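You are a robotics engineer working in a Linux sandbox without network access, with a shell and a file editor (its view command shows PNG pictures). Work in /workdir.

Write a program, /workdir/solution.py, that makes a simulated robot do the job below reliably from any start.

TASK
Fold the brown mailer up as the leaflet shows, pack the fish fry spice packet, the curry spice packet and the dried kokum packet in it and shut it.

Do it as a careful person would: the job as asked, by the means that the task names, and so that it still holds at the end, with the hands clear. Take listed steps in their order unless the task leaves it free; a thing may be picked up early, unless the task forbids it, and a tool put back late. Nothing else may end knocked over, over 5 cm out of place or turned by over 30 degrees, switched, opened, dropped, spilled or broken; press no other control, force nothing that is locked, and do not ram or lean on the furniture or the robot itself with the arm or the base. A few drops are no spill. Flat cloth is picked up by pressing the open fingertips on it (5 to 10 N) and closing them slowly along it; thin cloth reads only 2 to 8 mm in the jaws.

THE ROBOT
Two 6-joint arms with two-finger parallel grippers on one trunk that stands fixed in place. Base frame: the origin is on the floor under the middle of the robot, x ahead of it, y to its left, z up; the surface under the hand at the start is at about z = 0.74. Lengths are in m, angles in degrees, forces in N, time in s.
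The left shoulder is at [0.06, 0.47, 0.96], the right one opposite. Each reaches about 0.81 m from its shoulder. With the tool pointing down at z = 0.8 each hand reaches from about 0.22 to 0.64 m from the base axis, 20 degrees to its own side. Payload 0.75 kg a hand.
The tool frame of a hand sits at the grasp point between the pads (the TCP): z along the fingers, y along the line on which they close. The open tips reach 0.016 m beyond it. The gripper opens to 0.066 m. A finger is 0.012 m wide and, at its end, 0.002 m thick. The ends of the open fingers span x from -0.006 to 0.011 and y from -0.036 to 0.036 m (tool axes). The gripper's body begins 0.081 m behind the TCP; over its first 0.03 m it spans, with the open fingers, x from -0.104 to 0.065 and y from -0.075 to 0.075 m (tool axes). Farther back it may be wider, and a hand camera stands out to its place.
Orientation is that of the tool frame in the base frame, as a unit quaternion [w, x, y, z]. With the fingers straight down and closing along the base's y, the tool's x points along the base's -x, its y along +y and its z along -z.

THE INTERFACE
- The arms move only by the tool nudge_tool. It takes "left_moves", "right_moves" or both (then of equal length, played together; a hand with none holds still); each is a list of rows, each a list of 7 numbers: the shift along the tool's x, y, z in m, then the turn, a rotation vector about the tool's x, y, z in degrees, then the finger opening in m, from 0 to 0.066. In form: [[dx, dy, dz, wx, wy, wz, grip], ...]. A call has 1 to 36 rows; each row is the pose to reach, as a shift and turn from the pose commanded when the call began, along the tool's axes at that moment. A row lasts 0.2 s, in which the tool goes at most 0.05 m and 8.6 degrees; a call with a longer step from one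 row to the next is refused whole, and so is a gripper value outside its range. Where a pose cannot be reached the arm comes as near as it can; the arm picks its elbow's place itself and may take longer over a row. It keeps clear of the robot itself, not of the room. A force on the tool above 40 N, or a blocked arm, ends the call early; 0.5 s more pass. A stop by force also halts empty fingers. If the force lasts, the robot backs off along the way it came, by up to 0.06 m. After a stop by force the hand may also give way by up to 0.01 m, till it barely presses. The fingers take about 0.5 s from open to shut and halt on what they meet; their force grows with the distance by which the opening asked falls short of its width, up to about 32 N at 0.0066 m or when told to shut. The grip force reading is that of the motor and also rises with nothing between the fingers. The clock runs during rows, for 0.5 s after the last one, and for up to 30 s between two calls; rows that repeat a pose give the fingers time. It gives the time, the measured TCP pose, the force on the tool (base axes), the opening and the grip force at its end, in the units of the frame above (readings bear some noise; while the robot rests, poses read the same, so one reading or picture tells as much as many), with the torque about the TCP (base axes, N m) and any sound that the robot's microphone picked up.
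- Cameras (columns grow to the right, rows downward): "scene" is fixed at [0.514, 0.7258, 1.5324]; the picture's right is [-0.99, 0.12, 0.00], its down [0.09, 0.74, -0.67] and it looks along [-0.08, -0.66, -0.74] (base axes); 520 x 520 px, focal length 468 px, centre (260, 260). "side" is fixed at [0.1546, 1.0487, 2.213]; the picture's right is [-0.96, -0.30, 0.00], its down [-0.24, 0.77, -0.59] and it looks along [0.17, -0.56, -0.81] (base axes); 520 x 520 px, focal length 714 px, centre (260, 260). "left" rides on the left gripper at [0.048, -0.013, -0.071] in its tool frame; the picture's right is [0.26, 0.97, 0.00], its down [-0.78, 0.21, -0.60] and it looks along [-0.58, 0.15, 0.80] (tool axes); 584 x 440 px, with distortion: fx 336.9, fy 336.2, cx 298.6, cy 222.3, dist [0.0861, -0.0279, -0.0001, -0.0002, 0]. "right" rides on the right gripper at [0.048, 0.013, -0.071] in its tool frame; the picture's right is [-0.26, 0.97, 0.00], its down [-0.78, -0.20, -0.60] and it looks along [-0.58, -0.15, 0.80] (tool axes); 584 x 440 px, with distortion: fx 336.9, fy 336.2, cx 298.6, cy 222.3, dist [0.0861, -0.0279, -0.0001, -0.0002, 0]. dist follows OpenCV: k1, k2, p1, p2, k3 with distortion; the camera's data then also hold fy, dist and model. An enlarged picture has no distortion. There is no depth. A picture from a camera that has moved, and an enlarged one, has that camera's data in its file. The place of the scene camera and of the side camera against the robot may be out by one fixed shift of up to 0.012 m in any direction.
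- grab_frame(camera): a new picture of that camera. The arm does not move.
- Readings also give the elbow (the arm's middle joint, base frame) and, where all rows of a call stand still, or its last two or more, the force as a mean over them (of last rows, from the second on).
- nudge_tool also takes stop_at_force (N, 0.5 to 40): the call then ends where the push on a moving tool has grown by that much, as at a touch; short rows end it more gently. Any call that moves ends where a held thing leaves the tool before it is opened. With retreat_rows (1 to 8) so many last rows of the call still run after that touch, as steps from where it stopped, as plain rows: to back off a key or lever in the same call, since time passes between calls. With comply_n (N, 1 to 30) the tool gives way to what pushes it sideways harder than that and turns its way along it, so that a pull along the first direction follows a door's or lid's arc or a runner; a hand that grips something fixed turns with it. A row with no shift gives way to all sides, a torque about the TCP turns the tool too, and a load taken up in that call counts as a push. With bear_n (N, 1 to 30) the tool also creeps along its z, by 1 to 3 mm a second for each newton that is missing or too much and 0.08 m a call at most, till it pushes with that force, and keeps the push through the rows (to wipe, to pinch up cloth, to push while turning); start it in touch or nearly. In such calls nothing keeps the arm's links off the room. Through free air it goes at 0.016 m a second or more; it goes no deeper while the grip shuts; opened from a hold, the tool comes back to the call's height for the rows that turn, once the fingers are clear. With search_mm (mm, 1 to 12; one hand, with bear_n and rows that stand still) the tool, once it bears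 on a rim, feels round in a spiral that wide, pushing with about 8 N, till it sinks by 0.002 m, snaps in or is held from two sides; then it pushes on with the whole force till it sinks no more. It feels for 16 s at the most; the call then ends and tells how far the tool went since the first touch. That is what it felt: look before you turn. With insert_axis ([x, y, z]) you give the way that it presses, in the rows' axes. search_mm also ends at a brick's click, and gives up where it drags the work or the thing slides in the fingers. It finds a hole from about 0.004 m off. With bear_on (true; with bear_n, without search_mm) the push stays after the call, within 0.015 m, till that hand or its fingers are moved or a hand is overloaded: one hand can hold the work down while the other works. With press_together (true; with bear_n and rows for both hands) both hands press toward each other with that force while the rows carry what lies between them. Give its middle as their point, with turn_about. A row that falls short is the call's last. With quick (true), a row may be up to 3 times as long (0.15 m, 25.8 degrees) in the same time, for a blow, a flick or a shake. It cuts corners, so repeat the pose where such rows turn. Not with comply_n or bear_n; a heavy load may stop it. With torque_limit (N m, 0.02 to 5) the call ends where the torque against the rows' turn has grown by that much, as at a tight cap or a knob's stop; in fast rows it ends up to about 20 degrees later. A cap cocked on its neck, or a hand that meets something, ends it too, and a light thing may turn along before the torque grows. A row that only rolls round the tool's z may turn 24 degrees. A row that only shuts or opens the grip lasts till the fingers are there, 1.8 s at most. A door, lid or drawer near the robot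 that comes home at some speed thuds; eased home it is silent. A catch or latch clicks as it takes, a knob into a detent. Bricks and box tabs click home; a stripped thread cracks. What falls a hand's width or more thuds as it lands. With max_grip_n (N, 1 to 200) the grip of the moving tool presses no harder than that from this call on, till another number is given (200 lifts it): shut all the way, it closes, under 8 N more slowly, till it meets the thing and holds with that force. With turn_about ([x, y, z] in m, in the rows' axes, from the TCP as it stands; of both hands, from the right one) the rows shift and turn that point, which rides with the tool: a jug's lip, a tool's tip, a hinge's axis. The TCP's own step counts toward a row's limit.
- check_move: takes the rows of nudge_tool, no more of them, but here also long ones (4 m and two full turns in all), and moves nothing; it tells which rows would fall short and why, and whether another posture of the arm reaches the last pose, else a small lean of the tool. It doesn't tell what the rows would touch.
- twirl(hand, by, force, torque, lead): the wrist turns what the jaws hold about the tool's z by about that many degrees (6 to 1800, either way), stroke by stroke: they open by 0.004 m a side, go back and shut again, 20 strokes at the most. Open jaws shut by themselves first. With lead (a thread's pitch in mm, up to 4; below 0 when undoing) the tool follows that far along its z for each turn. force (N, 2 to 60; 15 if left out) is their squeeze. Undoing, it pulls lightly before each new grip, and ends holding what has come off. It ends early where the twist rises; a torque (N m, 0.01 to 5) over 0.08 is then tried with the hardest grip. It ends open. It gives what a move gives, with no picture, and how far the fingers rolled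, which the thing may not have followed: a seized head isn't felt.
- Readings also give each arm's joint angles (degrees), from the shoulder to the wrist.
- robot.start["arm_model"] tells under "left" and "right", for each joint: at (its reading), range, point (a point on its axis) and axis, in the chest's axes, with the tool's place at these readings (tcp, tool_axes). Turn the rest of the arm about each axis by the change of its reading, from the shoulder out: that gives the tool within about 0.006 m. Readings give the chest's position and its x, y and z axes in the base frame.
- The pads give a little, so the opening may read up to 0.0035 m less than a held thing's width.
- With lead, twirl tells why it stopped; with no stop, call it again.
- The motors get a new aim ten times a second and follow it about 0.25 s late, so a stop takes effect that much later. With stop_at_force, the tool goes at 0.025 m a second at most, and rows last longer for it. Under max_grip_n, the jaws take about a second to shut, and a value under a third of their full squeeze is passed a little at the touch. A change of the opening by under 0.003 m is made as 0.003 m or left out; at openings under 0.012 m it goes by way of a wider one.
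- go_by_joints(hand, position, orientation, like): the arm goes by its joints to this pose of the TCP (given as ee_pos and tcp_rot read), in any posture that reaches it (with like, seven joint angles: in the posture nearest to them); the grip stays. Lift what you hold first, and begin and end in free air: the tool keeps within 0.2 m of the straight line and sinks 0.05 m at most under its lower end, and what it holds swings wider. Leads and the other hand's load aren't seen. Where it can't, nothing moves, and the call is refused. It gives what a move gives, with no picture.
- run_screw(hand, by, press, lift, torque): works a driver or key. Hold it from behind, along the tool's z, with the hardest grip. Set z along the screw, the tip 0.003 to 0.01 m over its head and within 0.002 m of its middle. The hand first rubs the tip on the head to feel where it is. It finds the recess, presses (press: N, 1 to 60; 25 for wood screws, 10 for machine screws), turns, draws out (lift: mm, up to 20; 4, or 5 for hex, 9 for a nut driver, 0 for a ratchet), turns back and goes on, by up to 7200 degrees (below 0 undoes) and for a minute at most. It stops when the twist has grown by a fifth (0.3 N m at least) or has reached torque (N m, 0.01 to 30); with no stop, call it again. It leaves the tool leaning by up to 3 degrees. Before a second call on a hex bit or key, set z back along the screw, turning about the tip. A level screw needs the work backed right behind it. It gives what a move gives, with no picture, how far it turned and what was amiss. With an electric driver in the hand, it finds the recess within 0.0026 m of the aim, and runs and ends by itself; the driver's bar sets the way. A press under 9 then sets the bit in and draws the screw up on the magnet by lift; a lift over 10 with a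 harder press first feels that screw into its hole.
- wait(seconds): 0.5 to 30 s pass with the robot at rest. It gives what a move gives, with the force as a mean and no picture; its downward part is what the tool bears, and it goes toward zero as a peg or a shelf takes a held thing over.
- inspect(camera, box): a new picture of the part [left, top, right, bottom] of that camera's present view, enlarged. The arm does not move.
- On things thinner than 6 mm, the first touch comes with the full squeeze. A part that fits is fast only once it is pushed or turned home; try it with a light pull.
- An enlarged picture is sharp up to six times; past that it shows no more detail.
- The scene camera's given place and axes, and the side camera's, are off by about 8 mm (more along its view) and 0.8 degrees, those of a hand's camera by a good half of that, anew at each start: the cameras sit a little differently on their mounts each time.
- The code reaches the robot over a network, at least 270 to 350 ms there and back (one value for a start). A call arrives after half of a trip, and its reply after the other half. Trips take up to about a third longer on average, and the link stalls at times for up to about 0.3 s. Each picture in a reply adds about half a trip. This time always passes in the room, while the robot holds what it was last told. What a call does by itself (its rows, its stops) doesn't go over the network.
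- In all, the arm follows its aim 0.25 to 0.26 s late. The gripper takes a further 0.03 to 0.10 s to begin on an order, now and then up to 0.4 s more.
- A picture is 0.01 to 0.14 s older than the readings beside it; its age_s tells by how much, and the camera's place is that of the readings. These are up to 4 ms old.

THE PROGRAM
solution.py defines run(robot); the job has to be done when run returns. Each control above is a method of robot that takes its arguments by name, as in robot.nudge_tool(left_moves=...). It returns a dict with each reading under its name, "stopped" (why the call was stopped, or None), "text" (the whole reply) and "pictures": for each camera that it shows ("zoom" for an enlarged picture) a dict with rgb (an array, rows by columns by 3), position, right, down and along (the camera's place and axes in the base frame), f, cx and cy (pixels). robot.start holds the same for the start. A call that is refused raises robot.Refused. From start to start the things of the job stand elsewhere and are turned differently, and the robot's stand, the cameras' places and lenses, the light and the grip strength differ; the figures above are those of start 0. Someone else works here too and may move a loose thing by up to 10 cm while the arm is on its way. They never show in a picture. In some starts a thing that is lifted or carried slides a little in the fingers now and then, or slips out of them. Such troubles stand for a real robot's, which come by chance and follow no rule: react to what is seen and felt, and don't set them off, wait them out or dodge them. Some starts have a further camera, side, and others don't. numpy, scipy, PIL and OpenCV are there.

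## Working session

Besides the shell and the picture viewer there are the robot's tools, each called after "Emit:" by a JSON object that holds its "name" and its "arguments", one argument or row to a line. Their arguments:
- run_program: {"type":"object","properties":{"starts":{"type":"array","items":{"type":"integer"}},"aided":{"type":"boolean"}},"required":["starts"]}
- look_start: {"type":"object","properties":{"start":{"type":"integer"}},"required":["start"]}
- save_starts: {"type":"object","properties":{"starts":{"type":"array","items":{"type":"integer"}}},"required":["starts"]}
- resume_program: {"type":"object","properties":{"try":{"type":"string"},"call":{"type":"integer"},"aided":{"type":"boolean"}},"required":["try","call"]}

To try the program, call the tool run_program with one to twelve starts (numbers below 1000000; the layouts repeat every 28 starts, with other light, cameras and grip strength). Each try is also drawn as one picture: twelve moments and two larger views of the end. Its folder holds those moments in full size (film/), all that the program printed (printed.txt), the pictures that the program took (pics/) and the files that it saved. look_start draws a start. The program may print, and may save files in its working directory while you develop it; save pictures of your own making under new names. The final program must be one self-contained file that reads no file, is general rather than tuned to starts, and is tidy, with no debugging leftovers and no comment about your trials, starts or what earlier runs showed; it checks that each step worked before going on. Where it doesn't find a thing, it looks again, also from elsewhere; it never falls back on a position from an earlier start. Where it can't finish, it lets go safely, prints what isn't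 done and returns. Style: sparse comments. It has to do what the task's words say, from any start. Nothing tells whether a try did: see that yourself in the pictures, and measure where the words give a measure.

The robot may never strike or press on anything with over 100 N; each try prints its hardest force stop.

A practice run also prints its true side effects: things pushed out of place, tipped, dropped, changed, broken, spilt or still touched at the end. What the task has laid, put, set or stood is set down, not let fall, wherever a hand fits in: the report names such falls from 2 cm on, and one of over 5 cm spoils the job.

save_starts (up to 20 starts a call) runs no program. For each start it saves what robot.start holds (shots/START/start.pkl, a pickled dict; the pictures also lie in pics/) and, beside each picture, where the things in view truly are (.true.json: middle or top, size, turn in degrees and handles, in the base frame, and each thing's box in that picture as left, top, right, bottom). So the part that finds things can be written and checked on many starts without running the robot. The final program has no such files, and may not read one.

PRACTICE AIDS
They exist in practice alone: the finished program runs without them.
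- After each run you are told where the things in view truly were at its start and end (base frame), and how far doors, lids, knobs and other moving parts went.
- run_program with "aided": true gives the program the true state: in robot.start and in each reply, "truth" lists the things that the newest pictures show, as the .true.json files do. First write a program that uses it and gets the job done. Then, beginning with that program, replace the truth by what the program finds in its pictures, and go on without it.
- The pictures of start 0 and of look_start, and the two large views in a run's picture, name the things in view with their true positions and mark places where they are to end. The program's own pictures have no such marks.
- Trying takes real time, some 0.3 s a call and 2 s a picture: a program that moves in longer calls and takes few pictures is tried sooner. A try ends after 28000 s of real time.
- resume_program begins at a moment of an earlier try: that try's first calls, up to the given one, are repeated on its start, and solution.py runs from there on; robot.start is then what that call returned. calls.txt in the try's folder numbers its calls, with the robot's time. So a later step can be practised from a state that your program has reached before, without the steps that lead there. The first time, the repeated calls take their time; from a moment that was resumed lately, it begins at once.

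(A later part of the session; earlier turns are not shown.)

```bash
cd /workdir && sed -n 1,420p src/m_steps.py
```

```text
# ---------------------------------------------------------------- the job

class Job:
    """Points and leans are given in the mailer's frame for the left hand, and are mirrored for the right."""

    WORK = np.array([0.385, 0.235, -4])
    HOME = np.array([0.33, 0.11, 2])

    def __init__(self, robot):
        self.rig = Rig(robot)
        self.left, self.right = self.rig.left, self.rig.right
        self.scene = Scene(self.rig)
        self.spots, self.packed, self.folded = {}, [], set()
        self.doubts, self.source = {}, None

    def place(self, point, pose=None):
        x, y, yaw = self.scene.pose if pose is None else pose
        return np.array([x, y, TABLE]) + rot_z(yaw) @ point

    def local(self, point):
        return rot_z(-self.scene.pose[2]) @ (point - self.place((0, 0, 0)))

    def towards(self, arm, vector):
        return rot_z(self.scene.pose[2]) @ (np.array(vector, float) * [1, arm.side, 1])

    def at(self, arm, point, lean, grip=0.0, finger=0):
        """Pose with one fingertip, or the middle between both, at a point."""
        mirror = np.diag([1, arm.side, 1])
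        axes = rot_z(self.scene.pose[2]) @ mirror @ (tool(*lean) if np.ndim(lean) == 1 else lean) @ mirror
        return self.place(mirror @ point) - axes @ (TIP + [0, arm.side * finger * grip / 2, 0]), axes, grip

    def view(self, arm, point, heading, slant, distance):
        spot = self.place(np.array(point) * [1, arm.side, 1])
        return arm.viewing(spot, self.scene.pose[2] + arm.side * heading, slant, distance)

    def look(self, arm, *view, still=False, **guesses):
        """Look at the mailer from a view or from where the hand is, and failing that from farther away."""
        if view:
            arm.travel(self.view(arm, *view))
        if not still:
            self.scene.loosen()
        if self.scene.look(arm, **guesses):
            return
        for heading in (-60, -30, -85):
            arm.travel(self.view(arm, (0.03, 0.03, 0.04), heading, 40, 0.42))
            self.scene.loosen()
            if self.scene.look(arm, **{**guesses, 'shift': 0.2, 'turn': 60}):
                return
        raise Trouble('the mailer is not to be seen')

    def press(self, poses, force):
        """Bring hands down on what lies at their poses and keep them pressing: {arm: pose}."""
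        poses = {arm: (p + UP * lowest(axes), axes, grip) for arm, (p, axes, grip) in poses.items()}
        self.rig.go({arm: [(p + UP * 0.008, *rest)] for arm, (p, *rest) in poses.items()})
        self.rig.go({arm: [pose] for arm, pose in poses.items()}, push=-UP * force, step=0.004)
        for _ in range(3):
            gaps = {arm: max(-0.004, arm.aim[0][2] - arm.read()[0][2]) for arm in poses}
            if max(map(abs, gaps.values())) < 0.002:
                return
            self.rig.go({arm: [arm.shifted(-UP * gap)] for arm, gap in gaps.items()}, push=-UP * force)

    def hold(self, arm, point, lean, *view, force=18, **guesses):
        """Press on a point of the mailer with one hand, and see with the other that it is there."""
        for _ in range(3):
            p, axes, grip = self.at(arm, point, lean)
            far = np.linalg.norm(p - arm.aim[0]) > 0.045
            if arm.push.any():
                self.leave(arm, height=0.05 if far else 0.01)
            if far:
                arm.travel((p + UP * 0.09, axes, grip))
            self.press({arm: (p, axes, grip)}, force)
            self.look(self.right if arm is self.left else self.left, *view, **guesses)
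            note('hold off', ((arm.read()[0] - self.at(arm, point, lean)[0]) @ rot_z(self.scene.pose[2]) * 1e3).round())  #dev
            if np.linalg.norm((self.at(arm, point, lean)[0] - arm.read()[0])[:2]) < 0.013:
                return
        raise Trouble('the mailer cannot be held down')

    def park(self, arm):
        return np.array([0.3, 0.3 * arm.side + 0.08, 0.98]), tool(-45 * arm.side), OPEN

    def leave(self, *arms, height=0.1):
        self.rig.go({arm: [(arm.read()[0] + UP * z, *arm.aim[1:]) for z in (0, 0.004, height)] for arm in arms})

    def step_aside(self):
        if self.right.push.any():
            self.leave(self.right, height=0.002)
            self.right.go(self.right.shifted(self.towards(self.right, (0, 0.09, 0.06))))

    def slide(self, goal, left_pins):
        """Pin flat parts of the mailer with both hands and move it to goal (x, y, yaw)."""
        start = self.scene.pose
        steps = np.linspace(start, start + 1.1 * (goal - start), 5)
        paths = {}
        for arm, pins in ((self.left, left_pins), (self.right, ((0, -0.215), (0, -0.14), (0.088, -0.12), (0, -0.07)))):
            for pin in pins:
                path = [arm.pointing(self.place([*pin, 2 * HALF], step)) for step in steps]
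                if all(clear_of_stand(p, axes) and arm.solve(p, axes) is not None for p, axes, _ in path):
                    paths[arm] = path
                    break
            else:
                raise Trouble('the mailer is out of reach')
        self.step_aside()
        self.rig.travel({arm: (path[0][0] + UP * 0.09, *path[0][1:]) for arm, path in paths.items()})
        self.press({arm: path[0] for arm, path in paths.items()}, 9)
        moves = {arm: (arm.sent, []) for arm in paths}
        heights = {arm: arm.read()[0][2] - path[0][0][2] - lowest(path[0][1]) for arm, path in paths.items()}
        for i in range(5):
            for arm, path in paths.items():
                p, axes, grip = path[i]
                way = (path[max(i, 1)][0] - path[max(i, 1) - 1][0]) * [1, 1, 0]
                moves[arm][1].extend(arm.rows([(p + UP * (heights[arm] + lowest(axes)), axes, grip)], step=0.01,
                                              push=9 * (0.55 * way / (np.linalg.norm(way) + 0.002) - UP), dwell=0.2))
            count = max(len(rows) for _, rows in moves.values())
            for _, rows in moves.values():
                rows.extend(rows[-1:] * (count - len(rows)))
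        self.rig.play(moves)
        self.leave(*paths)
        self.scene.expect_pose(goal, 0.005 + 0.15 * np.linalg.norm((goal - start)[:2]), 2 + 0.15 * abs(goal - start)[2])

    def near(self, goal, slack=1):
        return np.abs((self.scene.pose - goal) / [0.012, 0.01, 4]).max() < slack

    def bring(self, goal, slack=1, pins=((0, 0.225), (0.035, 0.215), (0, 0.17), (-0.02, 0.13))):
        """Slide the mailer, with its side flaps still flat, until it is near goal."""
        for _ in range(4):
            if self.near(goal, slack):
                return
            self.slide(goal, pins)
            self.look(self.left, (0.05, 0.04, 0.03), -55, 45, 0.32)
            slack = 1.2
        if not self.near(goal, 2):
            raise Trouble('the mailer does not slide into place')

    def pry(self, edge, length, angle):
        """Slide an open left fingertip along the table against a flat flap's edge and lift that by friction."""
        arm, way = self.left, self.towards(self.left, (0, -1, 0))
        p, axes, _ = self.at(arm, (*edge, 0), (-90, 7, -90), OPEN, 1)
        goal = self.place((*edge, 0))

        def pose(ahead, height):
            return p + way * ahead + UP * height, axes, OPEN

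        arm.travel(pose(-0.011, 0.07))
        arm.go(pose(-0.011, 0.02), pose(-0.009, 0.008), step=0.015)
        arm.go(pose(-0.007, 0), push=-UP * 4, step=0.003)
        floor = min(0.001, (arm.tip(1) - goal)[2])
        L = []; rec = lambda: L.append('%.1f/%.1f' % tuple((arm.tip(1) - goal) @ np.column_stack([way, UP]) * 1e3)); rec()  #dev
        arm.go(pose(0, floor), push=way * 8 - UP * 3.5, step=0.002, dwell=0.2)
        rec()  #dev
        ahead, start, rows = np.clip((arm.tip(1) - goal) @ way, 0, 0.004), arm.sent, []
        for a in np.radians(np.r_[0, 4, 9:angle:8, angle]):
            rows += arm.rows([pose(ahead + length * (1 - np.cos(a)), floor + length * np.sin(a))],
                             push=7 * (way * np.cos(a) - UP * np.sin(a)))
        self.rig.play({arm: (start, rows)})
        rec(); self.mark('pried ' + ' '.join(L))  #dev
        arm.go(arm.shifted(-way * 0.004 + UP * 0.002), arm.shifted(-way * 0.025 + UP * 0.02))

    def lift_flap(self, creases, edge, length, angle, least, heading=-45):
        """Pry a flap on the left up until its creases stay bent by the least angle."""
        guesses = np.array([0, 2.5, 1.6]) * least / len(creases)
        for _ in range(4):
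            self.pry(edge, length, angle)
            self.look(self.left, (*edge, 0), heading, 33, 0.23, **dict.fromkeys(creases, guesses))
            if sum(self.scene.angles[name] for name in creases) > least:
                return
            angle += 3
        raise Trouble('a flap stays flat on the table')

    def find(self):
        self.scene.expect_pose((0.35, 0.18, 0), 0.1, 30)
        self.right.jump(self.park(self.right))
        self.left.jump(self.view(self.left, (0.04, 0, 0), -35, 25, 0.42))
        self.look(self.left, shift=0.2, turn=60)
        self.look(self.left, (0.05, 0, 0), -80, 50, 0.3, still=True)
        self.look(self.left, (0.08, 0.03, 0), 0, 40, 0.26, still=True)
        self.left.travel(self.view(self.left, (0.05, 0, 0), -60, 45, 0.4))
        yaw = self.scene.pose[2]
        self.look(self.right, (0.03, 0.05, 0), yaw - 90, 55, 0.3, still=True)
        self.look(self.right, (0.03, 0.08, 0), yaw - 35, 45, 0.27, still=True)

    def by_flap(self, name, point, skew, roll=-90, **angles):
        """Pose of the left hand that pinches a flap on the left, for these crease angles."""
        axes, shift = frames(angles)[name]
        return self.at(self.left, axes @ [*point, 0] + shift, axes @ tool(skew - 90, 90, roll))

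    def by_wing(self, *stations):
        return [self.by_flap('lwing', (0.18, 0.12), -max(0, back + lid - 30) / 2, back=back, lid=lid, lwing=wing)
                for back, lid, wing in stations]

    def lead(self, there, dwell, back, rise=0.0):
        """Pinch a flap on the left at the first pose, lead it there slowly, pause, and let it go on the way back."""
        arm, (p, axes, _) = self.left, there[0]
        away = self.towards(arm, (0, 0.045, rise))
        arm.travel((p + away + UP * 0.04, axes, 0.036))
        arm.go((p + away, axes, 0.036), (p, axes, 0.036), step=0.015)
        arm.go((p, axes, 0.0), dwell=0.4)
        self.mark('pinched %.1f' % (arm.width() * 1e3))  #dev
        if 0.001 < arm.width() < 0.006:
            arm.go(*there[1:], step=0.006, dwell=dwell)
            self.mark('farthest w %.1f' % (arm.width() * 1e3))  #dev
            arm.go(*back, step=0.02)
        arm.go(arm.shifted(grip=0.036))
        arm.go(arm.shifted(self.towards(arm, (0, 0.07, 0.03))))

    def raise_back(self):
        """Lift the back wall by the lid's left wing, far enough for the lid to clear what stands behind it."""
        self.bring(np.array([np.clip(self.scene.pose[0] - 0.02, 0.295, 0.34), 0.24, 0]), 1,
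                   [(0.175, 0.12), (0.09, 0.12), (0, 0.14)])
        self.left.travel(self.view(self.left, (0.08, 0.05, 0), -50, 35, 0.32))
        if self.scene.angles['lwing'] < 18:
            self.hold(self.right, (0.09, 0.12, 0.003), (-58, 42, 0))
            self.lift_flap(['lwing'], (0.182, 0.1555), 0.0631, 54, 15)
        self.hold(self.right, (max(-0.01, 0.305 - self.scene.pose[0]), 0.05, 0.003), (-50, 42, 0))
        self.lead(self.by_wing((self.scene.angles['back'], 0, 45), (22, 7, 40), (45, 7, 30), (70, 3, 20), (100, -10, 10)), 2,
                  self.by_wing((70, -5, 15), (50, -3, 20)), 0.012)
        self.leave(self.right)
        self.scene.expect(8, lid=-3, lwing=10)
        self.look(self.left, (0.06, 0.03, 0.04), -60, 50, 0.32, back=(0, 25, 45))

    def set_back(self):
        """Bend the back wall well past upright, so that it stays up."""
        self.bring(self.WORK + [0.012, 0, -2])
        self.hold(self.right, (-0.028, 0.06, 0.003), (-62, 45, 0))
        back, lid = self.scene.angles['back'], self.scene.angles['lid']
        stations = [(75, -5, 15), (92, -12, 10), (112, -30, 5), (132, -48, 0), (158, -68, -10), (166, -72, -12)]
        self.lead(self.by_wing((back, lid, 22 if back < 55 else 5), *(s for s in stations if s[0] > back + 25)),
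                  6, self.by_wing((135, -58, -10), (110, -48, -10), (84, -35, -5)))
        self.leave(self.right, height=0.04)
        self.scene.expect(10, lwing=0, rwing=-5, lbe=-15, rbe=-15)
        self.look(self.left, (0.04, 0.03, 0.05), -60, 55, 0.32, back=(42, 65, 80), lid=(-3, -20, -30))

    def back_wall(self):
        self.doubts = dict(back=(0, 25, 45, 65, 80), lid=(0, 0, -3, -20, -30))
        for attempt in range(7):
            if self.folded or self.scene.angles['back'] > (72 if attempt < 4 else 66):
                return
            if self.scene.angles['back'] < 22:
                self.raise_back()
            else:
                self.set_back()
        raise Trouble('the back wall does not stay up')

    def pushing(self, arm, angles, name, edge, depth, lean, grip, finger, aside=0):
        """Pose in which a finger's flank bears on a panel's free edge, or its tip on the panel's outer face."""
        axes, shift = frames(angles)[name]
        heading, tilt = lean
        flank = tool(heading, tilt + (5 if finger > 0 else -20))[:, 2]
        way = flank if flank @ axes[:, 2] < 0 else axes @ rot_z(heading)[:, 0]
        tip = axes @ [*edge, -HALF] + shift + depth * way - 0.003 * (finger < 0) * tool(heading, tilt + 90)[:, 2]
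        return self.at(arm, tip, rot(np.radians(aside) * rot_z(heading)[:, 0]) @ tool(heading, tilt, -90), grip, finger)

    def lift_front(self):
        """Lift the front wall by its left ear, far enough for a finger to get under it."""
        def by_ear(*stations):
            return [self.by_flap('lfe', (-0.092, 0.123), 0.6 * front, front=front, lfe=ear) for front, ear in stations]

        self.hold(self.right, (0.018, 0.068, 0.003), (-76, 46, 0), (-0.06, 0.1, 0), -60, 40, 0.26)
        if self.scene.angles['lfe'] < 20:
            self.lift_flap(['lfe'], (-0.085, 0.148), 0.048, 66, 15, -85)
        self.lead(by_ear((self.scene.angles['front'], 50), (25, 50), (50, 45), (68, 35)), 1, by_ear((45, 30), (32, 28)), 0.012)
        self.scene.expect(8, lfe=25)
        self.look(self.left, (-0.06, 0.03, 0.02), -85, 45, 0.26, front=(0, 22))

    def sweep_front(self):
        """Push the front wall well past upright, so that it stays up."""
        arm = self.left
        self.hold(self.right, (0.024, 0.089, 0.003), (-76, 45, 0))
        angles = np.r_[self.scene.angles['front']:140:12, 146]
        path = [self.pushing(arm, {'front': a}, 'front', (-0.125, -0.026), np.interp(a, (4, 15, 50, 100, 146), (0, 0.013, 0.013, 0.026, 0.018)),
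                             (0, np.interp(a, (50, 135), (6, 28))), np.interp(a, (70, 120), (OPEN, 0.03)), 1) for a in angles]
        path = [(p, axes @ rot_z(180), grip) for p, axes, grip in path]
        clear = self.towards(arm, (-0.008, 0, 0))
        arm.travel((path[0][0] + clear + UP * 0.06, *path[0][1:]))
        arm.go((path[0][0] + clear, *path[0][1:]), step=0.02)
        self.right.go(self.right.aim, push=self.towards(arm, (-4, 0, -18)))
        arm.go(*path, step=0.003, dwell=5)
        self.mark('front held')  #dev
        self.right.go(self.right.aim, push=-UP * 18)
        back = path[max(0, np.searchsorted(angles, 66) - 1):][::-1]
        arm.go(*back, (back[-1][0] + clear + UP * 0.07, *back[-1][1:]), step=0.02)
        self.scene.expect(15, lfe=5, rfe=-5)
        self.look(arm, (-0.02, 0.03, 0.04), -100, 45, 0.3, front=(15, 40, 60, 80))

    def front_wall(self):
        self.doubts = dict(front=(0, 20, 50, 78))
        sweeps = 0
        for _ in range(7):
            if self.folded:
                break
            self.bring(self.WORK, 2)
            if self.scene.angles['front'] > (70 if sweeps < 2 else 58):
                break
            if self.scene.angles['front'] < 11:
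                self.lift_front()
            else:
                self.sweep_front()
                sweeps += 1
        else:
            raise Trouble('the front wall does not stay up')
        self.step_aside()
        zoom(self)  #dev

    def hold_front(self):
        """Keep the front wall upright and the mailer down with the right hand."""
        arm, lean = self.right, (-90, 45, 0)
        self.look(self.left, (0, 0.07, 0.03), -80, 50, 0.27)
        p, axes, grip = self.at(arm, on(self.scene.angles, 'front', -0.107, 0.065), lean, 0.05)
        arm.travel((p - 0.05 * axes[:, 2], axes, grip))
        arm.go((p, axes, grip))
        pose = self.at(arm, (-0.0515, 0.065, 0.056), lean)
        arm.go(pose, step=0.004, dwell=0.6)
        self.mark('front pinched %.1f' % (arm.width() * 1e3))  #dev
        if not 0.001 < arm.width() < 0.006:
            raise Trouble('the front wall is not in the grip')
        arm.go(pose, push=-UP * 10)
        self.scene.expect(3, front=88)
        self.scene.expect_pose()
        self.look(self.left)

    def fold_in(self, arm, crease, axes, finger, radii, start):
        """Push a side flap round its crease with one finger and pinch it flat; tell whether both layers were felt."""
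        def pose(inside, outside, grip, finger):
            return self.at(arm, crease + axes @ [inside, outside, 0], axes @ tool(-90, 50, 0), grip, finger)

        def station(angle, radius, gap):
            c, s = np.cos(np.radians(angle)), np.sin(np.radians(angle))
            inside = radius * s - 0.004 * c
            return pose(finger * inside, radius * c + 0.004 * s, max(0, inside + gap), finger)

        path = [station(a, np.interp(a, (45, 110), radii), 0.014) for a in (start, -10, 20, 45, 70, 90, 110)]
        path.append(station(135, radii[1] - 0.005, 0.008))
        out = self.towards(arm, (0, 0.05, 0.02))
        arm.travel((path[0][0] + out, *path[0][1:]))
        arm.go(*path, step=0.012)
        arm.go(pose(finger * 0.0015, -0.016, 0.0, 0), step=0.006, dwell=1)
        self.mark('flap pinched %.1f' % (arm.width() * 1e3))  #dev
        double = 0.0028 < arm.width() < 0.008
        arm.go(*path[:4:-1], (path[5][0] + out, *path[5][1:]), step=0.012)
        self.mark('flap free')  #dev
        return double

    def fold_ears(self, arm, *view):
        for end, name in ((-1, arm.name[0] + 'fe'), (1, arm.name[0] + 'be')):
            self.doubts = {name: (-10, 40, 90)}
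            for _ in range(3):
                if name in self.folded:
                    break
                if self.fold_in(arm, np.array([end * 0.0515, 0.1, 0.014]), np.eye(3), -end, (0.03, 0.03), -65):
                    self.scene.expect(2, **{name: 94})
                else:
                    self.look(arm, *view, **self.doubts)
                if self.scene.angles[name] > 86:
                    self.folded.add(name)
            if name not in self.folded:
                raise Trouble(f'an ear on the {arm.name} does not fold in')
        self.doubts = self.side_states(arm)

    def left_ears(self):
        self.fold_ears(self.left, (0, 0.09, 0.03), -80, 40, 0.25)

    def rolling(self, arm, *stations):
        """Poses that lead an inner wall through stations (outer wall, knee, tilt, opening, depth)."""
        return [self.pushing(arm, {'lout': out, 'ltop': knee / 4, 'lin': knee * 3 / 4}, 'lin', (-0.018, 0.2555), depth,
                             (-90, tilt), grip, -1, 6) for out, knee, tilt, grip, depth in stations]

    def under(self, arm, y, z):
        return self.at(arm, (-0.018, y, z), tool(-90, 42, -90))

    def astride(self, arm, y, z, grip=0.0, finger=0):
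        return self.at(arm, (-0.018, y, z), rot_y(-6) @ tool(-90, 0, -90), grip, finger)

    def roll_over(self, arm, *lead_in):
        """Roll a side wall over its ears, ending with the fingers astride it.

        The finger bears near the knee at first and slides out from there, so that both of the knee's creases bend.
        """
        outer, top, inner = (self.scene.angles[arm.name[0] + name] for name in ('out', 'top', 'in'))
        if outer > 35 and top + inner > 55:
            path = [self.at(arm, on({'lout': out}, 'lout', -0.018, 0.166, -0.005),
                            rot_y(-6) @ tool(-90, min(45, 90 - out), -90), OPEN, 1) for out in (38, 50, 70, 88)]
            path.insert(0, (path[0][0] + self.towards(arm, (0, 0.05, 0.05)), *path[0][1:]))
        else:
            path = [*lead_in, *self.rolling(arm, (45, 28, 42, 0, 0.045), (60, 35, 42, 0, 0.045), (75, 45, 35, 0, 0.045),
                                            (88, 50, 25, 0.02, 0.05), (90, 65, 15, 0.05, 0.05), (90, 82, 5, OPEN, 0.036),
                                            (90, 100, 0, OPEN, 0.026))]
        arm.travel(path[0])
        arm.go(*path[1:], *self.rolling(arm, (90, 120, 0, 0.056, 0.024), (90, 140, 0, 0.044, 0.024), (90, 160, 0, 0.028, 0.024)),
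               step=0.012)
        self.mark('rolled')  #dev

    def fork(self, arm, upper, lower, height):
        """Pose with one fingertip on a side wall's top and the other against its inner wall."""
        across = np.array([0.042, upper - lower, 0.022])
        width = np.linalg.norm(across)
        y = across / width
        z = rot(y * np.radians(25)) @ np.cross(y, [0, -1, 0])
        z /= np.linalg.norm(z)
        return self.at(arm, (0.034, upper, height), np.column_stack([np.cross(y, z), y, z]), width, 1)

    def drag_home(self, arm):
        """Pinch a rolled wall low down, then push its inner wall outward and drag it down with one fingertip."""
        arm.go(self.astride(arm, 0.1, 0.03, 0.04), self.astride(arm, 0.1, 0.013, 0.04), step=0.008)
        arm.go(self.astride(arm, 0.1, 0.014), dwell=0.6)
        self.m(arm, 'pinched')  #dev
        if not 0.006 < arm.width() < 0.013:
            raise Trouble(f'the {arm.name} side wall is not rolled over')
        offset = np.clip((arm.read()[0] - arm.aim[0]) @ self.towards(arm, (0, 1, 0)), -0.003, 0.003)
        arm.go(self.astride(arm, 0.0955 + offset, 0.02, 0.02, -1), step=0.003)
        arm.go(self.astride(arm, 0.099 + offset, 0.02, 0.02, -1), push=self.towards(arm, (0, 3, 0)), step=0.001)
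        self.m(arm, 'pushed')  #dev
        arm.go(self.astride(arm, 0.099 + offset, 0.012, 0.02, -1), push=self.towards(arm, (0, 3, -4)), step=0.001)
        self.m(arm, 'dragged')  #dev
        arm.go(self.astride(arm, 0.09 + offset, 0.014, 0.02, -1), self.astride(arm, 0.09, 0.03, 0.02, -1),
               self.astride(arm, 0.09, 0.06, 0.05, -1), step=0.012)
        return offset

    def press_home(self, arm, upper, offset):
        """Press a rolled wall's top down while the other finger holds its inner wall closed."""
```

```bash
cd /workdir && sed -n 420,815p src/m_steps.py
```

```text
        """Press a rolled wall's top down while the other finger holds its inner wall closed."""
        def push(outward, down):
            return self.towards(arm, (0, outward, -down))

        hover = self.fork(arm, upper + offset, 0.091 + offset, 0.089)
        arm.go(hover, push=push(3.5, 0), step=0.012)
        self.m(arm, 'hover')  #dev
        arm.go(self.fork(arm, upper + offset, 0.091 + offset, 0.081), push=push(4, 4), step=0.002)
        self.m(arm, 'landed')  #dev
        for lower in (0.0925 + offset, 0.0955 + offset):
            arm.go(self.fork(arm, 0.1 + offset, lower, 0.08), push=push(4, 5), step=0.001, turn=2)
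            self.m(arm, 'closed')  #dev
            arm.go(self.fork(arm, 0.1 + offset, lower, 0.075), push=push(7, 24), step=0.0008, dwell=0.4)
            self.m(arm, 'pressed')  #dev
            if self.rig.clicks or arm.tip(1)[2] < TABLE + 0.07:
                break
        arm.go(hover, step=0.004)
        arm.go(self.astride(arm, 0.09, 0.06, 0.05, -1), step=0.012)

    def m(self, arm, t):  #dev
        R = rot_z(-self.scene.pose[2]); o = self.place([0, 0, 0])  #dev
        self.mark('%s up %s low %s F %s click %d' % (t, (R @ (arm.tip(1) - o) * 1e3).round(1), (R @ (arm.tip(-1) - o) * 1e3).round(1), arm.force().round(), self.rig.clicks))  #dev

    def latch(self, arm):
        """Work a rolled wall's tab into its slot, until it clicks."""
        self.rig.clicks = 0
        for upper in (0.103, 0.105, 0.101):
            self.press_home(arm, upper, self.drag_home(arm))
            if self.rig.clicks:
                name = arm.name[0]
                self.scene.expect(0.5, **{name + 'out': 90, name + 'top': 82, name + 'in': 97.5, name + 'fe': 89.5, name + 'be': 89.5})
                self.scene.expect(1, front=89, back=88.5)
                return
        raise Trouble(f'the {arm.name} side wall does not latch')

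    def side_states(self, arm):
        """How a side flap may stand when the work on it has broken off."""
        states = (0, 0, 0), (0, 6, 10), (28, 8, 6), (48, 30, 20), (48, 25, 72), (50, 46, 62), (90, 75, 105)
        return {arm.name[0] + name: angles for name, angles in zip(('out', 'top', 'in'), zip(*states))}

    def left_side(self):
        arm = self.left
        self.look(arm, (0, 0.16, 0.02), -60, 40, 0.28, **self.doubts)
        if sum(self.scene.angles[name] for name in self.doubts) < 8:
            self.lift_flap(['ltop', 'lin'], (-0.026, 0.2555), 0.0757, 41, 8)
        self.roll_over(arm, *(self.under(arm, *point) for point in (
            (0.275, 0.07), (0.27, 0.02), (0.262, 0.005), (0.247, 0.005), (0.235, 0.012), (0.222, 0.04))))

    def left_latch(self):
        self.latch(self.left)
        self.left.go(self.left.shifted(UP * 0.04), self.left.shifted(self.towards(self.left, (0, 0.04, 0.06))))
        self.right.go(self.right.shifted(grip=0.03))
        self.right.go(self.right.shifted(-0.09 * self.right.aim[1][:, 2]))

    def take_wall(self):
        """Take the mailer by its finished left wall."""
        arm = self.left
        self.look(arm, (0, 0, 0.03), -70, 35, 0.3)
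        arm.travel(self.astride(arm, 0.1, 0.11, 0.036))
        arm.go(self.astride(arm, 0.1, 0.04, 0.036), step=0.015)
        arm.go(self.astride(arm, 0.1, 0.04), dwell=0.4)
        self.mark('wall held %.1f' % (arm.width() * 1e3))  #dev
        if not 0.005 < arm.width() < 0.013:
            raise Trouble('the left wall is not in the grip')
        self.held = arm.read()[0] - arm.aim[0]
        self.carry(self.scene.pose)

    def carry(self, goal, tip=0):
        """Move the mailer by its left wall to goal, and stand it there or tip it on its left edge."""
        arm, start, edge = self.left, self.scene.pose, np.array([0, 0.1045, 0])
        turn = rot([-np.radians(tip), 0, 0])
        point = edge + turn @ ([-0.018, 0.1, 0.04] - edge) + UP * self.held[2]
        path = []
        for pose in np.linspace(start, goal, 4)[1:]:
            self.scene.expect_pose(pose)
            path.append(self.at(arm, point, turn @ rot_y(-6) @ tool(-90, 0, -90)))
        if tip or np.any(goal != start):
            arm.go(*[(p + UP * 0.002, *rest) for p, *rest in path], step=0.015, turn=3, dwell=0.2)
        if not tip:
            arm.go(path[-1], push=-UP * 8, step=0.002)
        self.mark('carried')  #dev

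    def put_home(self):
        """Bring the mailer, by its left wall, to where both hands reach it well."""
        if not self.near(self.HOME, 2):
            self.right.travel(self.park(self.right))
            if not self.left.push.any():
                self.take_wall()
            self.carry(self.HOME)
            self.left.go(self.left.shifted(grip=0.036))
            self.leave(self.left, height=0.07)
            self.look(self.left, (0, -0.04, 0.04), -80, 40, 0.3)

    def raise_right(self):
        """Tip the mailer so that a finger gets under its right flap, and bend that up."""
        arm = self.right
        self.look(arm, (0, 0.13, 0.02), -80, 55, 0.27)
        self.carry(self.scene.pose, 12)
        arm.travel(self.under(arm, 0.28, 0.08))
        arm.go(*(self.under(arm, *point) for point in ((0.265, 0.024), (0.232, 0.022), (0.228, 0.046))), step=0.012)
        self.mark('under')  #dev
        self.carry(self.scene.pose)
        path = self.rolling(arm, (30, 14, 42, 0, 0.03), (45, 25, 42, 0, 0.03), (60, 45, 42, 0, 0.03))
        arm.go(*path, step=0.012, dwell=0.6)
        self.mark('raised')  #dev
        arm.go(*path[1::-1], self.under(arm, 0.27, 0.08), step=0.02)
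        self.scene.expect(8, rtop=2, rin=15)
        self.look(arm, (0, 0.14, 0.04), -40, 50, 0.28, rout=(0, 30))
        if self.scene.angles['rout'] > 10:
            self.folded.add('rout')

    def right_ears(self):
        if 'rout' not in self.folded:
            self.take_wall()
            self.carry(np.array([0.375, 0.24, -4]))
            self.look(self.right, (0, 0.09, 0.03), -70, 55, 0.25)
            self.fold_ears(self.right, (0, 0.09, 0.03), -70, 55, 0.25)

    def right_flap(self):
        for _ in range(3):
            if 'rout' not in self.folded:
                self.raise_right()
        if 'rout' not in self.folded:
            raise Trouble('the right flap stays flat on the table')

    def hold_wall(self, arm, *view, **guesses):
        """Hook a finger over a finished side wall and press on it."""
        self.hold(arm, (-0.012, 0.085, 0.073), (-75, 55, 0), *view, force=12, **guesses)

    def right_side(self):
        self.put_home()
        self.hold_wall(self.left, (0, 0.1, 0.04), -40, 45, 0.28, **self.doubts)
        now = self.scene.angles
        (p, axes, grip), = self.rolling(self.right, (min(now['rout'], 35), min(now['rtop'] + now['rin'], 20), 42, 0, 0.03))
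        self.roll_over(self.right, *((p + self.towards(self.right, (0, y, z)), axes, grip) for y, z in ((0.07, 0.07), (0.015, 0), (0, 0))))

    def right_latch(self):
        self.latch(self.right)
        self.left.go(self.left.aim, push=-UP * 24, dwell=0.6)
        self.mark('firm')  #dev
        self.leave(self.left, self.right, height=0.07)
        zoom(self)  #dev

    def glance(self, point, *view):
        """Look at a part of the table with the right hand and note the packets there."""
        self.right.travel(self.right.viewing(np.array(point), *view))
        self.scene.snap(self.right)
        fits = {name: self.scene.packet(name, TABLE + 0.012) for name in PACKETS if name not in self.packed}
        self.spots.update({name: spot for name, (spot, share) in fits.items()
                           if share > (0.7 if name in self.spots else 0.45)})
        note('glance', *['%s %.2f %s' % (k[:4], s, '' if x is None else terr(k, x)) for k, (x, s) in fits.items()])  #dev
        return fits

    def handling(self, spot):
        """Heading, tilt and pose for taking a packet, and the pose for laying it in; None where it is out of reach.

        The fingers do not fit down to the mailer's floor, so a low packet is held near one end and set on the other.
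        """
        arm, floor = self.right, 2 * HALF + PACKET[2] * len(self.packed)
        options = []
        for heading, end, lean, extra in product((spot[3], spot[3] + 180), (1, -1), (14, 18, 22, 26, 30), (0, 0.008, 0.016)):
            height = max(0.038, floor + 0.0065) + extra
            pitch = np.degrees(np.arcsin((height - floor - 0.0065) / 0.078))
            tilt, along = lean - end * pitch, end * (0.028 if pitch > 1 else 0.01)
            tips = (spot[:3] + rot_z(heading) @ [along, 0, -0.001], self.place((0, along, height)))
            take, lay = ((tip - axes @ TIP, axes, 0.0)
                         for tip, axes in zip(tips, (tool(heading, tilt), tool(self.scene.pose[2] + 90, lean))))
            joints = [arm.solve(p + UP * z, axes) for p, axes, _ in (take, lay) for z in (0, 0.1)]
            if (all(q is not None and q[2] > 28 and q[4] > 18 for q in joints) and tilt < 42
                    and take[0][0] - 0.11 * take[1][0, 2] > 0.255):
                cost = abs(tilt) + lean + 3000 * extra + 0.1 * abs(joints[0][5] - joints[2][5])
                options.append((cost, heading, tilt, take, lay))
        return min(options, key=lambda option: option[0])[1:] if options else None

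    def locate(self, name):
        """Find a packet, and measure it from close by with the hand turned as for taking it."""
        for overview in ((0.47, -0.24), (0.36, -0.2), (0.5, -0.4), (0.56, -0.1), (0.33, -0.42), (0.4, 0.05)):
            if name not in self.spots:
                self.glance((*overview, TABLE), 30, 27, 0.42)
            for _ in range(3):
                if name not in self.spots:
                    break
                guess = self.spots.pop(name)
                heading, tilt = (self.handling(guess) or (30, 20))[:2]
                spot, share = self.glance(guess[:3], heading, tilt + 27, 0.23)[name]
                if share > 0.68 and np.linalg.norm(spot[:2] - guess[:2]) < 0.03:
                    return self.spots.pop(name)
        raise Trouble(f'the {name} packet is not to be seen')

    def pull(self, spot):
        """Drag a packet towards the right shoulder with a fingertip."""
        arm = self.right
        way = (arm.shoulder - spot[:3]) * [1, 1, 0]
        way /= np.linalg.norm(way)
        pose = arm.pointing(spot[:3] + UP * PACKET[2] / 2)
        arm.travel((pose[0] + UP * 0.06, *pose[1:]))
        self.press({arm: pose}, 5)
        arm.go(arm.shifted(way * 0.075), push=2.5 * way - 5 * UP, step=0.008)
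        self.leave(arm)

    def take(self, pose):
        """Grasp a packet and lift it; tell whether it is held."""
        arm, (p, axes, _) = self.right, pose
        arm.travel((p - axes[:, 2] * 0.05, axes, OPEN))
        arm.go((p - axes[:, 2] * 0.018, axes, OPEN), step=0.015, dwell=0.2)
        arm.settle()
        arm.go((p, axes, OPEN), step=0.005)
        self.mark('down %s' % ((arm.read()[0] - pose[0]) @ axes * 1e3).round(1))  #dev
        if arm.read()[0][2] < p[2] + 0.005:
            arm.grip(0, 18)
        self.mark('gripped %.1f' % (arm.width() * 1e3))  #dev
        if not self.holding():
            arm.grip(OPEN)
        arm.go(arm.shifted(UP * 0.02), arm.shifted(UP * 0.065), step=0.02)
        return self.holding()

    def holding(self):
        return 0.048 < self.right.width() < 0.061

    def lay(self, pose):
        """Carry the held packet in from the right, past the lid, and set it down in the mailer."""
        arm, (p, axes, _) = self.right, pose
        above = p + UP * (TABLE + 0.13 - (p + axes @ TIP)[2])
        beside = above + self.towards(arm, (-0.01, 0.22, 0))
        arm.go(*arm.route((beside, axes, 0.0)), (above, axes, 0.0), step=0.045, turn=8.4)
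        if self.holding():
            arm.go((p + UP * 0.03, axes, 0.0), step=0.02)
            arm.settle()
            arm.go((p, axes, 0.0), step=0.006)
            self.mark('laid %s w %.1f' % (((arm.read()[0] - pose[0]) * 1e3).round(1), arm.width() * 1e3))  #dev
        arm.grip(0.061)
        arm.go((above, axes, 0.061), step=0.02)

    def inside(self, name):
        """Look into the mailer and tell whether the packet lies there."""
        self.look(self.right, (0, 0, 0.03), -80, 35, 0.27)
        spot, share = self.scene.packet(name, TABLE + 0.011 + PACKET[2] * len(self.packed))
        note('inside', name, share, '' if spot is None else terr(name, spot), tpack(name))  #dev
        return share > 0.3 and np.all(np.abs(self.local(spot[:3])) < [0.04, 0.07, 0.065])

    def pack(self):
        arm = self.right
        self.doubts, self.spots = {}, {}
        self.rig.travel({self.left: self.view(self.left, (0, 0.1, 0.03), -80, 50, 0.36),
                         arm: self.view(arm, (0, 0, 0.03), -80, 35, 0.27)})
        self.look(arm)
        self.put_home()
        waiting, postponed = [name for name in PACKETS if name not in self.packed], set()
        for _ in range(10):
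            name = waiting[0]
            arm.travel(self.view(arm, (0, 0.2, 0.03), -60, 30, 0.3))
            spot = self.locate(name)
            plan = self.handling(spot)
            x, y, _ = self.local(spot[:3])
            if plan is None or -0.13 < x < 0.2 and y > -0.17:
                if name in postponed or len(waiting) == 1:
                    self.pull(spot)
                else:
                    postponed.add(name)
                    waiting.append(waiting.pop(0))
                continue
            self.source = plan[2]
            if self.take(plan[2]):
                self.lay(plan[3])
            self.source = None
            if self.inside(name):
                self.packed.append(waiting.pop(0))
            if not waiting:
                zoom(self)  #dev
                return
        raise Trouble(f'the {waiting[0]} packet is not in the mailer')

    def fold_tuck(self):
        """Bend the tuck flap in, and leave the lid upright."""
        def by_tuck(*stations):
            return [self.by_flap('tuck', (0.264, 0.066), 0, 90, back=89, lid=lid, tuck=tuck) for lid, tuck in stations]

        self.doubts = dict(lid=(-30, 3, 25, 50, 90), tuck=(0, 70, 70, 65, 88))
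        self.put_home()
        for _ in range(4):
            lid, tuck = self.scene.angles['lid'], self.scene.angles['tuck']
            if tuck > 55 and -8 < lid < 15:
                return
            if not self.right.push.any():
                self.hold_wall(self.right, (0.08, 0.03, 0.13), -45, 65, 0.3)
                lid, tuck = self.scene.angles['lid'], self.scene.angles['tuck']
            if self.folded & {'lwing', 'rwing'}:
                self.lead(by_tuck((lid, tuck), (lid / 2, 75), (-2, 80)), 2, by_tuck((3, 70)))
            else:
                self.lead(by_tuck((lid, tuck), (lid + 10, max(tuck, 30)), (-8, max(tuck, 60)), (4, 95), (16, 130)), 3,
                          by_tuck((8, 100), (3, 75)))
            self.scene.expect(8, **{name: -5 for name in ('lwing', 'rwing') if name not in self.folded})
            self.look(self.left, (0.04, 0.03, 0.12), -55, 70, 0.3, lid=(lid, 3, 3, 3), tuck=(tuck, 45, 90, 72))
        raise Trouble('the tuck flap does not stay bent')

    def fold_wing(self, arm, other):
        name, view = arm.name[0] + 'wing', ((0.04, 0.05, 0.11), -55, 70, 0.28)
        self.doubts = {name: (0, 30, 70)}
        if name not in self.folded and not other.push.any():
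            self.hold_wall(other, *view)
        for _ in range(3):
            if name in self.folded:
                break
            now = self.scene.angles
            lid = max(now['lid'] + 4, 3)
            crease = on({**now, 'lid': lid}, 'lid', 0.172, 0.0924)
            if self.fold_in(arm, crease, rot_y(90 - now['back'] - lid), -1, (0.052, 0.036), -45):
                self.folded.add(name)
                self.scene.expect(2, **{name: 94, 'lid': lid - 4})
            else:
                self.scene.expect(8, lid=lid)
                self.look(arm, *view, **self.doubts)
        if name not in self.folded:
            raise Trouble(f'the {arm.name} wing does not fold in')
        if other.push.any():
            self.leave(other, height=0.03)

    def left_wing(self):
        self.fold_wing(self.left, self.right)

    def right_wing(self):
        self.fold_wing(self.right, self.left)
        self.right.travel(self.park(self.right))
        zoom(self)  #dev

    def ridge(self, lid, tuck, on_lid, on_tuck, gap=0.0):
        """Pose of the left hand with one fingertip on the lid's outer face and the other on the tuck flap's."""
        angles = {'back': 89, 'lid': lid, 'tuck': tuck}
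        a, b = (on(angles, name, 0.224 + x, 0.02, -0.003 - gap) for name, x in (('lid', -on_lid), ('tuck', on_tuck)))
        lean = rot_y(-np.degrees(np.arctan2(a[2] - b[2], a[0] - b[0]))) @ tool(-90, np.interp(lid, (0, 40), (35, 8)), 0)
        return self.at(self.left, a, lean, min(OPEN, np.linalg.norm(a - b)), 1)

    def on_lid(self, lid, back, turn):
        return self.at(self.left, on({'back': 89, 'lid': lid}, 'lid', 0.224 - back, 0.02, -0.004),
                       rot_y(turn) @ tool(-90, 8, 0), OPEN, 1)

    def shut(self):
        self.doubts = dict(lid=(3, 25, 50, 90), tuck=(70, 70, 65, 88))
        arm = self.left
        self.look(arm, (0.02, 0.05, 0.11), -65, 65, 0.28)
        lid, tuck = self.scene.angles['lid'], self.scene.angles['tuck']
        p, axes, grip = self.ridge(lid, tuck, 0.02, 0.035, 0.007)
        arm.travel((p - 0.06 * axes[:, 2] + UP * 0.03, axes, grip))
        arm.go((p - 0.03 * axes[:, 2], axes, grip), (p, axes, grip), step=0.015)
        self.mark('astride')  #dev
        arm.go(*(self.ridge(*station) for station in ((15, tuck, 0.025, 0.036), (28, 95, 0.032, 0.038), (38, 116, 0.036, 0.038))),
               step=0.008, turn=5)
        self.mark('tuck in')  #dev
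        for station in ((50, 116, 0.036, 0.038), (66, 111, 0.036, 0.035)):
            arm.go(self.ridge(*station), push=-UP * 2.5, step=0.005)
            self.mark((station, (arm.read()[0] - arm.aim[0]).round(3)))  #dev
        for station in ((73, 0.036, -12), (82, 0.036, 0), (91, 0.036, 8)):
            arm.go(self.on_lid(*station), push=-UP * 3, step=0.006, turn=4)
            self.mark((station, (arm.read()[0] - arm.aim[0]).round(3)))  #dev
        arm.go(arm.aim, push=-UP * 10, dwell=2)
        self.mark('pressed %d' % self.rig.clicks)  #dev
        self.leave(arm)
        self.mark('left')  #dev
        self.scene.expect(5, lwing=92, rwing=92)
        self.look(arm, (0, 0.03, 0.07), -55, 55, 0.28, lid=(30, 50, 75, 90), tuck=(70, 60, 95, 90))
        zoom(self)  #dev
        if self.scene.angles['lid'] < 85:
            raise Trouble('the lid does not stay shut')

    def withdraw(self):
        """Put back a packet that is still held, let go of the mailer and take both hands away."""
        if self.source and self.holding():
            p, axes, _ = self.source
            self.leave(self.right, height=max(0.005, TABLE + 0.15 - self.right.read()[0][2]))
            self.right.go(*self.right.route((p + UP * 0.06, axes, 0.0)), (p, axes, 0.0), step=0.02)
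            self.right.grip(OPEN)
        self.source = None
        for arm in sorted((self.left, self.right), key=lambda arm: arm.push.any()):
            p, axes = arm.read()
            grip = min(OPEN, arm.width() + 0.02 * (arm.width() > 0.001))
            arm.go((p, axes, grip), dwell=0.4)
            if p[2] < TABLE + 0.2:
                back = p - 0.04 * axes[:, 2] + UP * 0.01
                arm.go((p + UP * 0.003, axes, grip), (back, axes, grip), (back + UP * 0.06, axes, grip), step=0.02)
        for arm in (self.left, self.right):
            arm.travel(self.park(arm))

    def take_stock(self):
        self.withdraw()
        self.look(self.left, (0.04, 0.03, 0.05), -60, 50, 0.34, **self.doubts)

    TASKS = {
        'find the mailer': (find,),
        'fold up the front, back and left walls': (back_wall, front_wall, hold_front, left_ears, left_side, left_latch),
        'fold up the right wall': (right_ears, right_flap, right_side, right_latch),
        'pack the packets': (pack,),
        'shut the lid': (fold_tuck, left_wing, right_wing, shut),
    }
```

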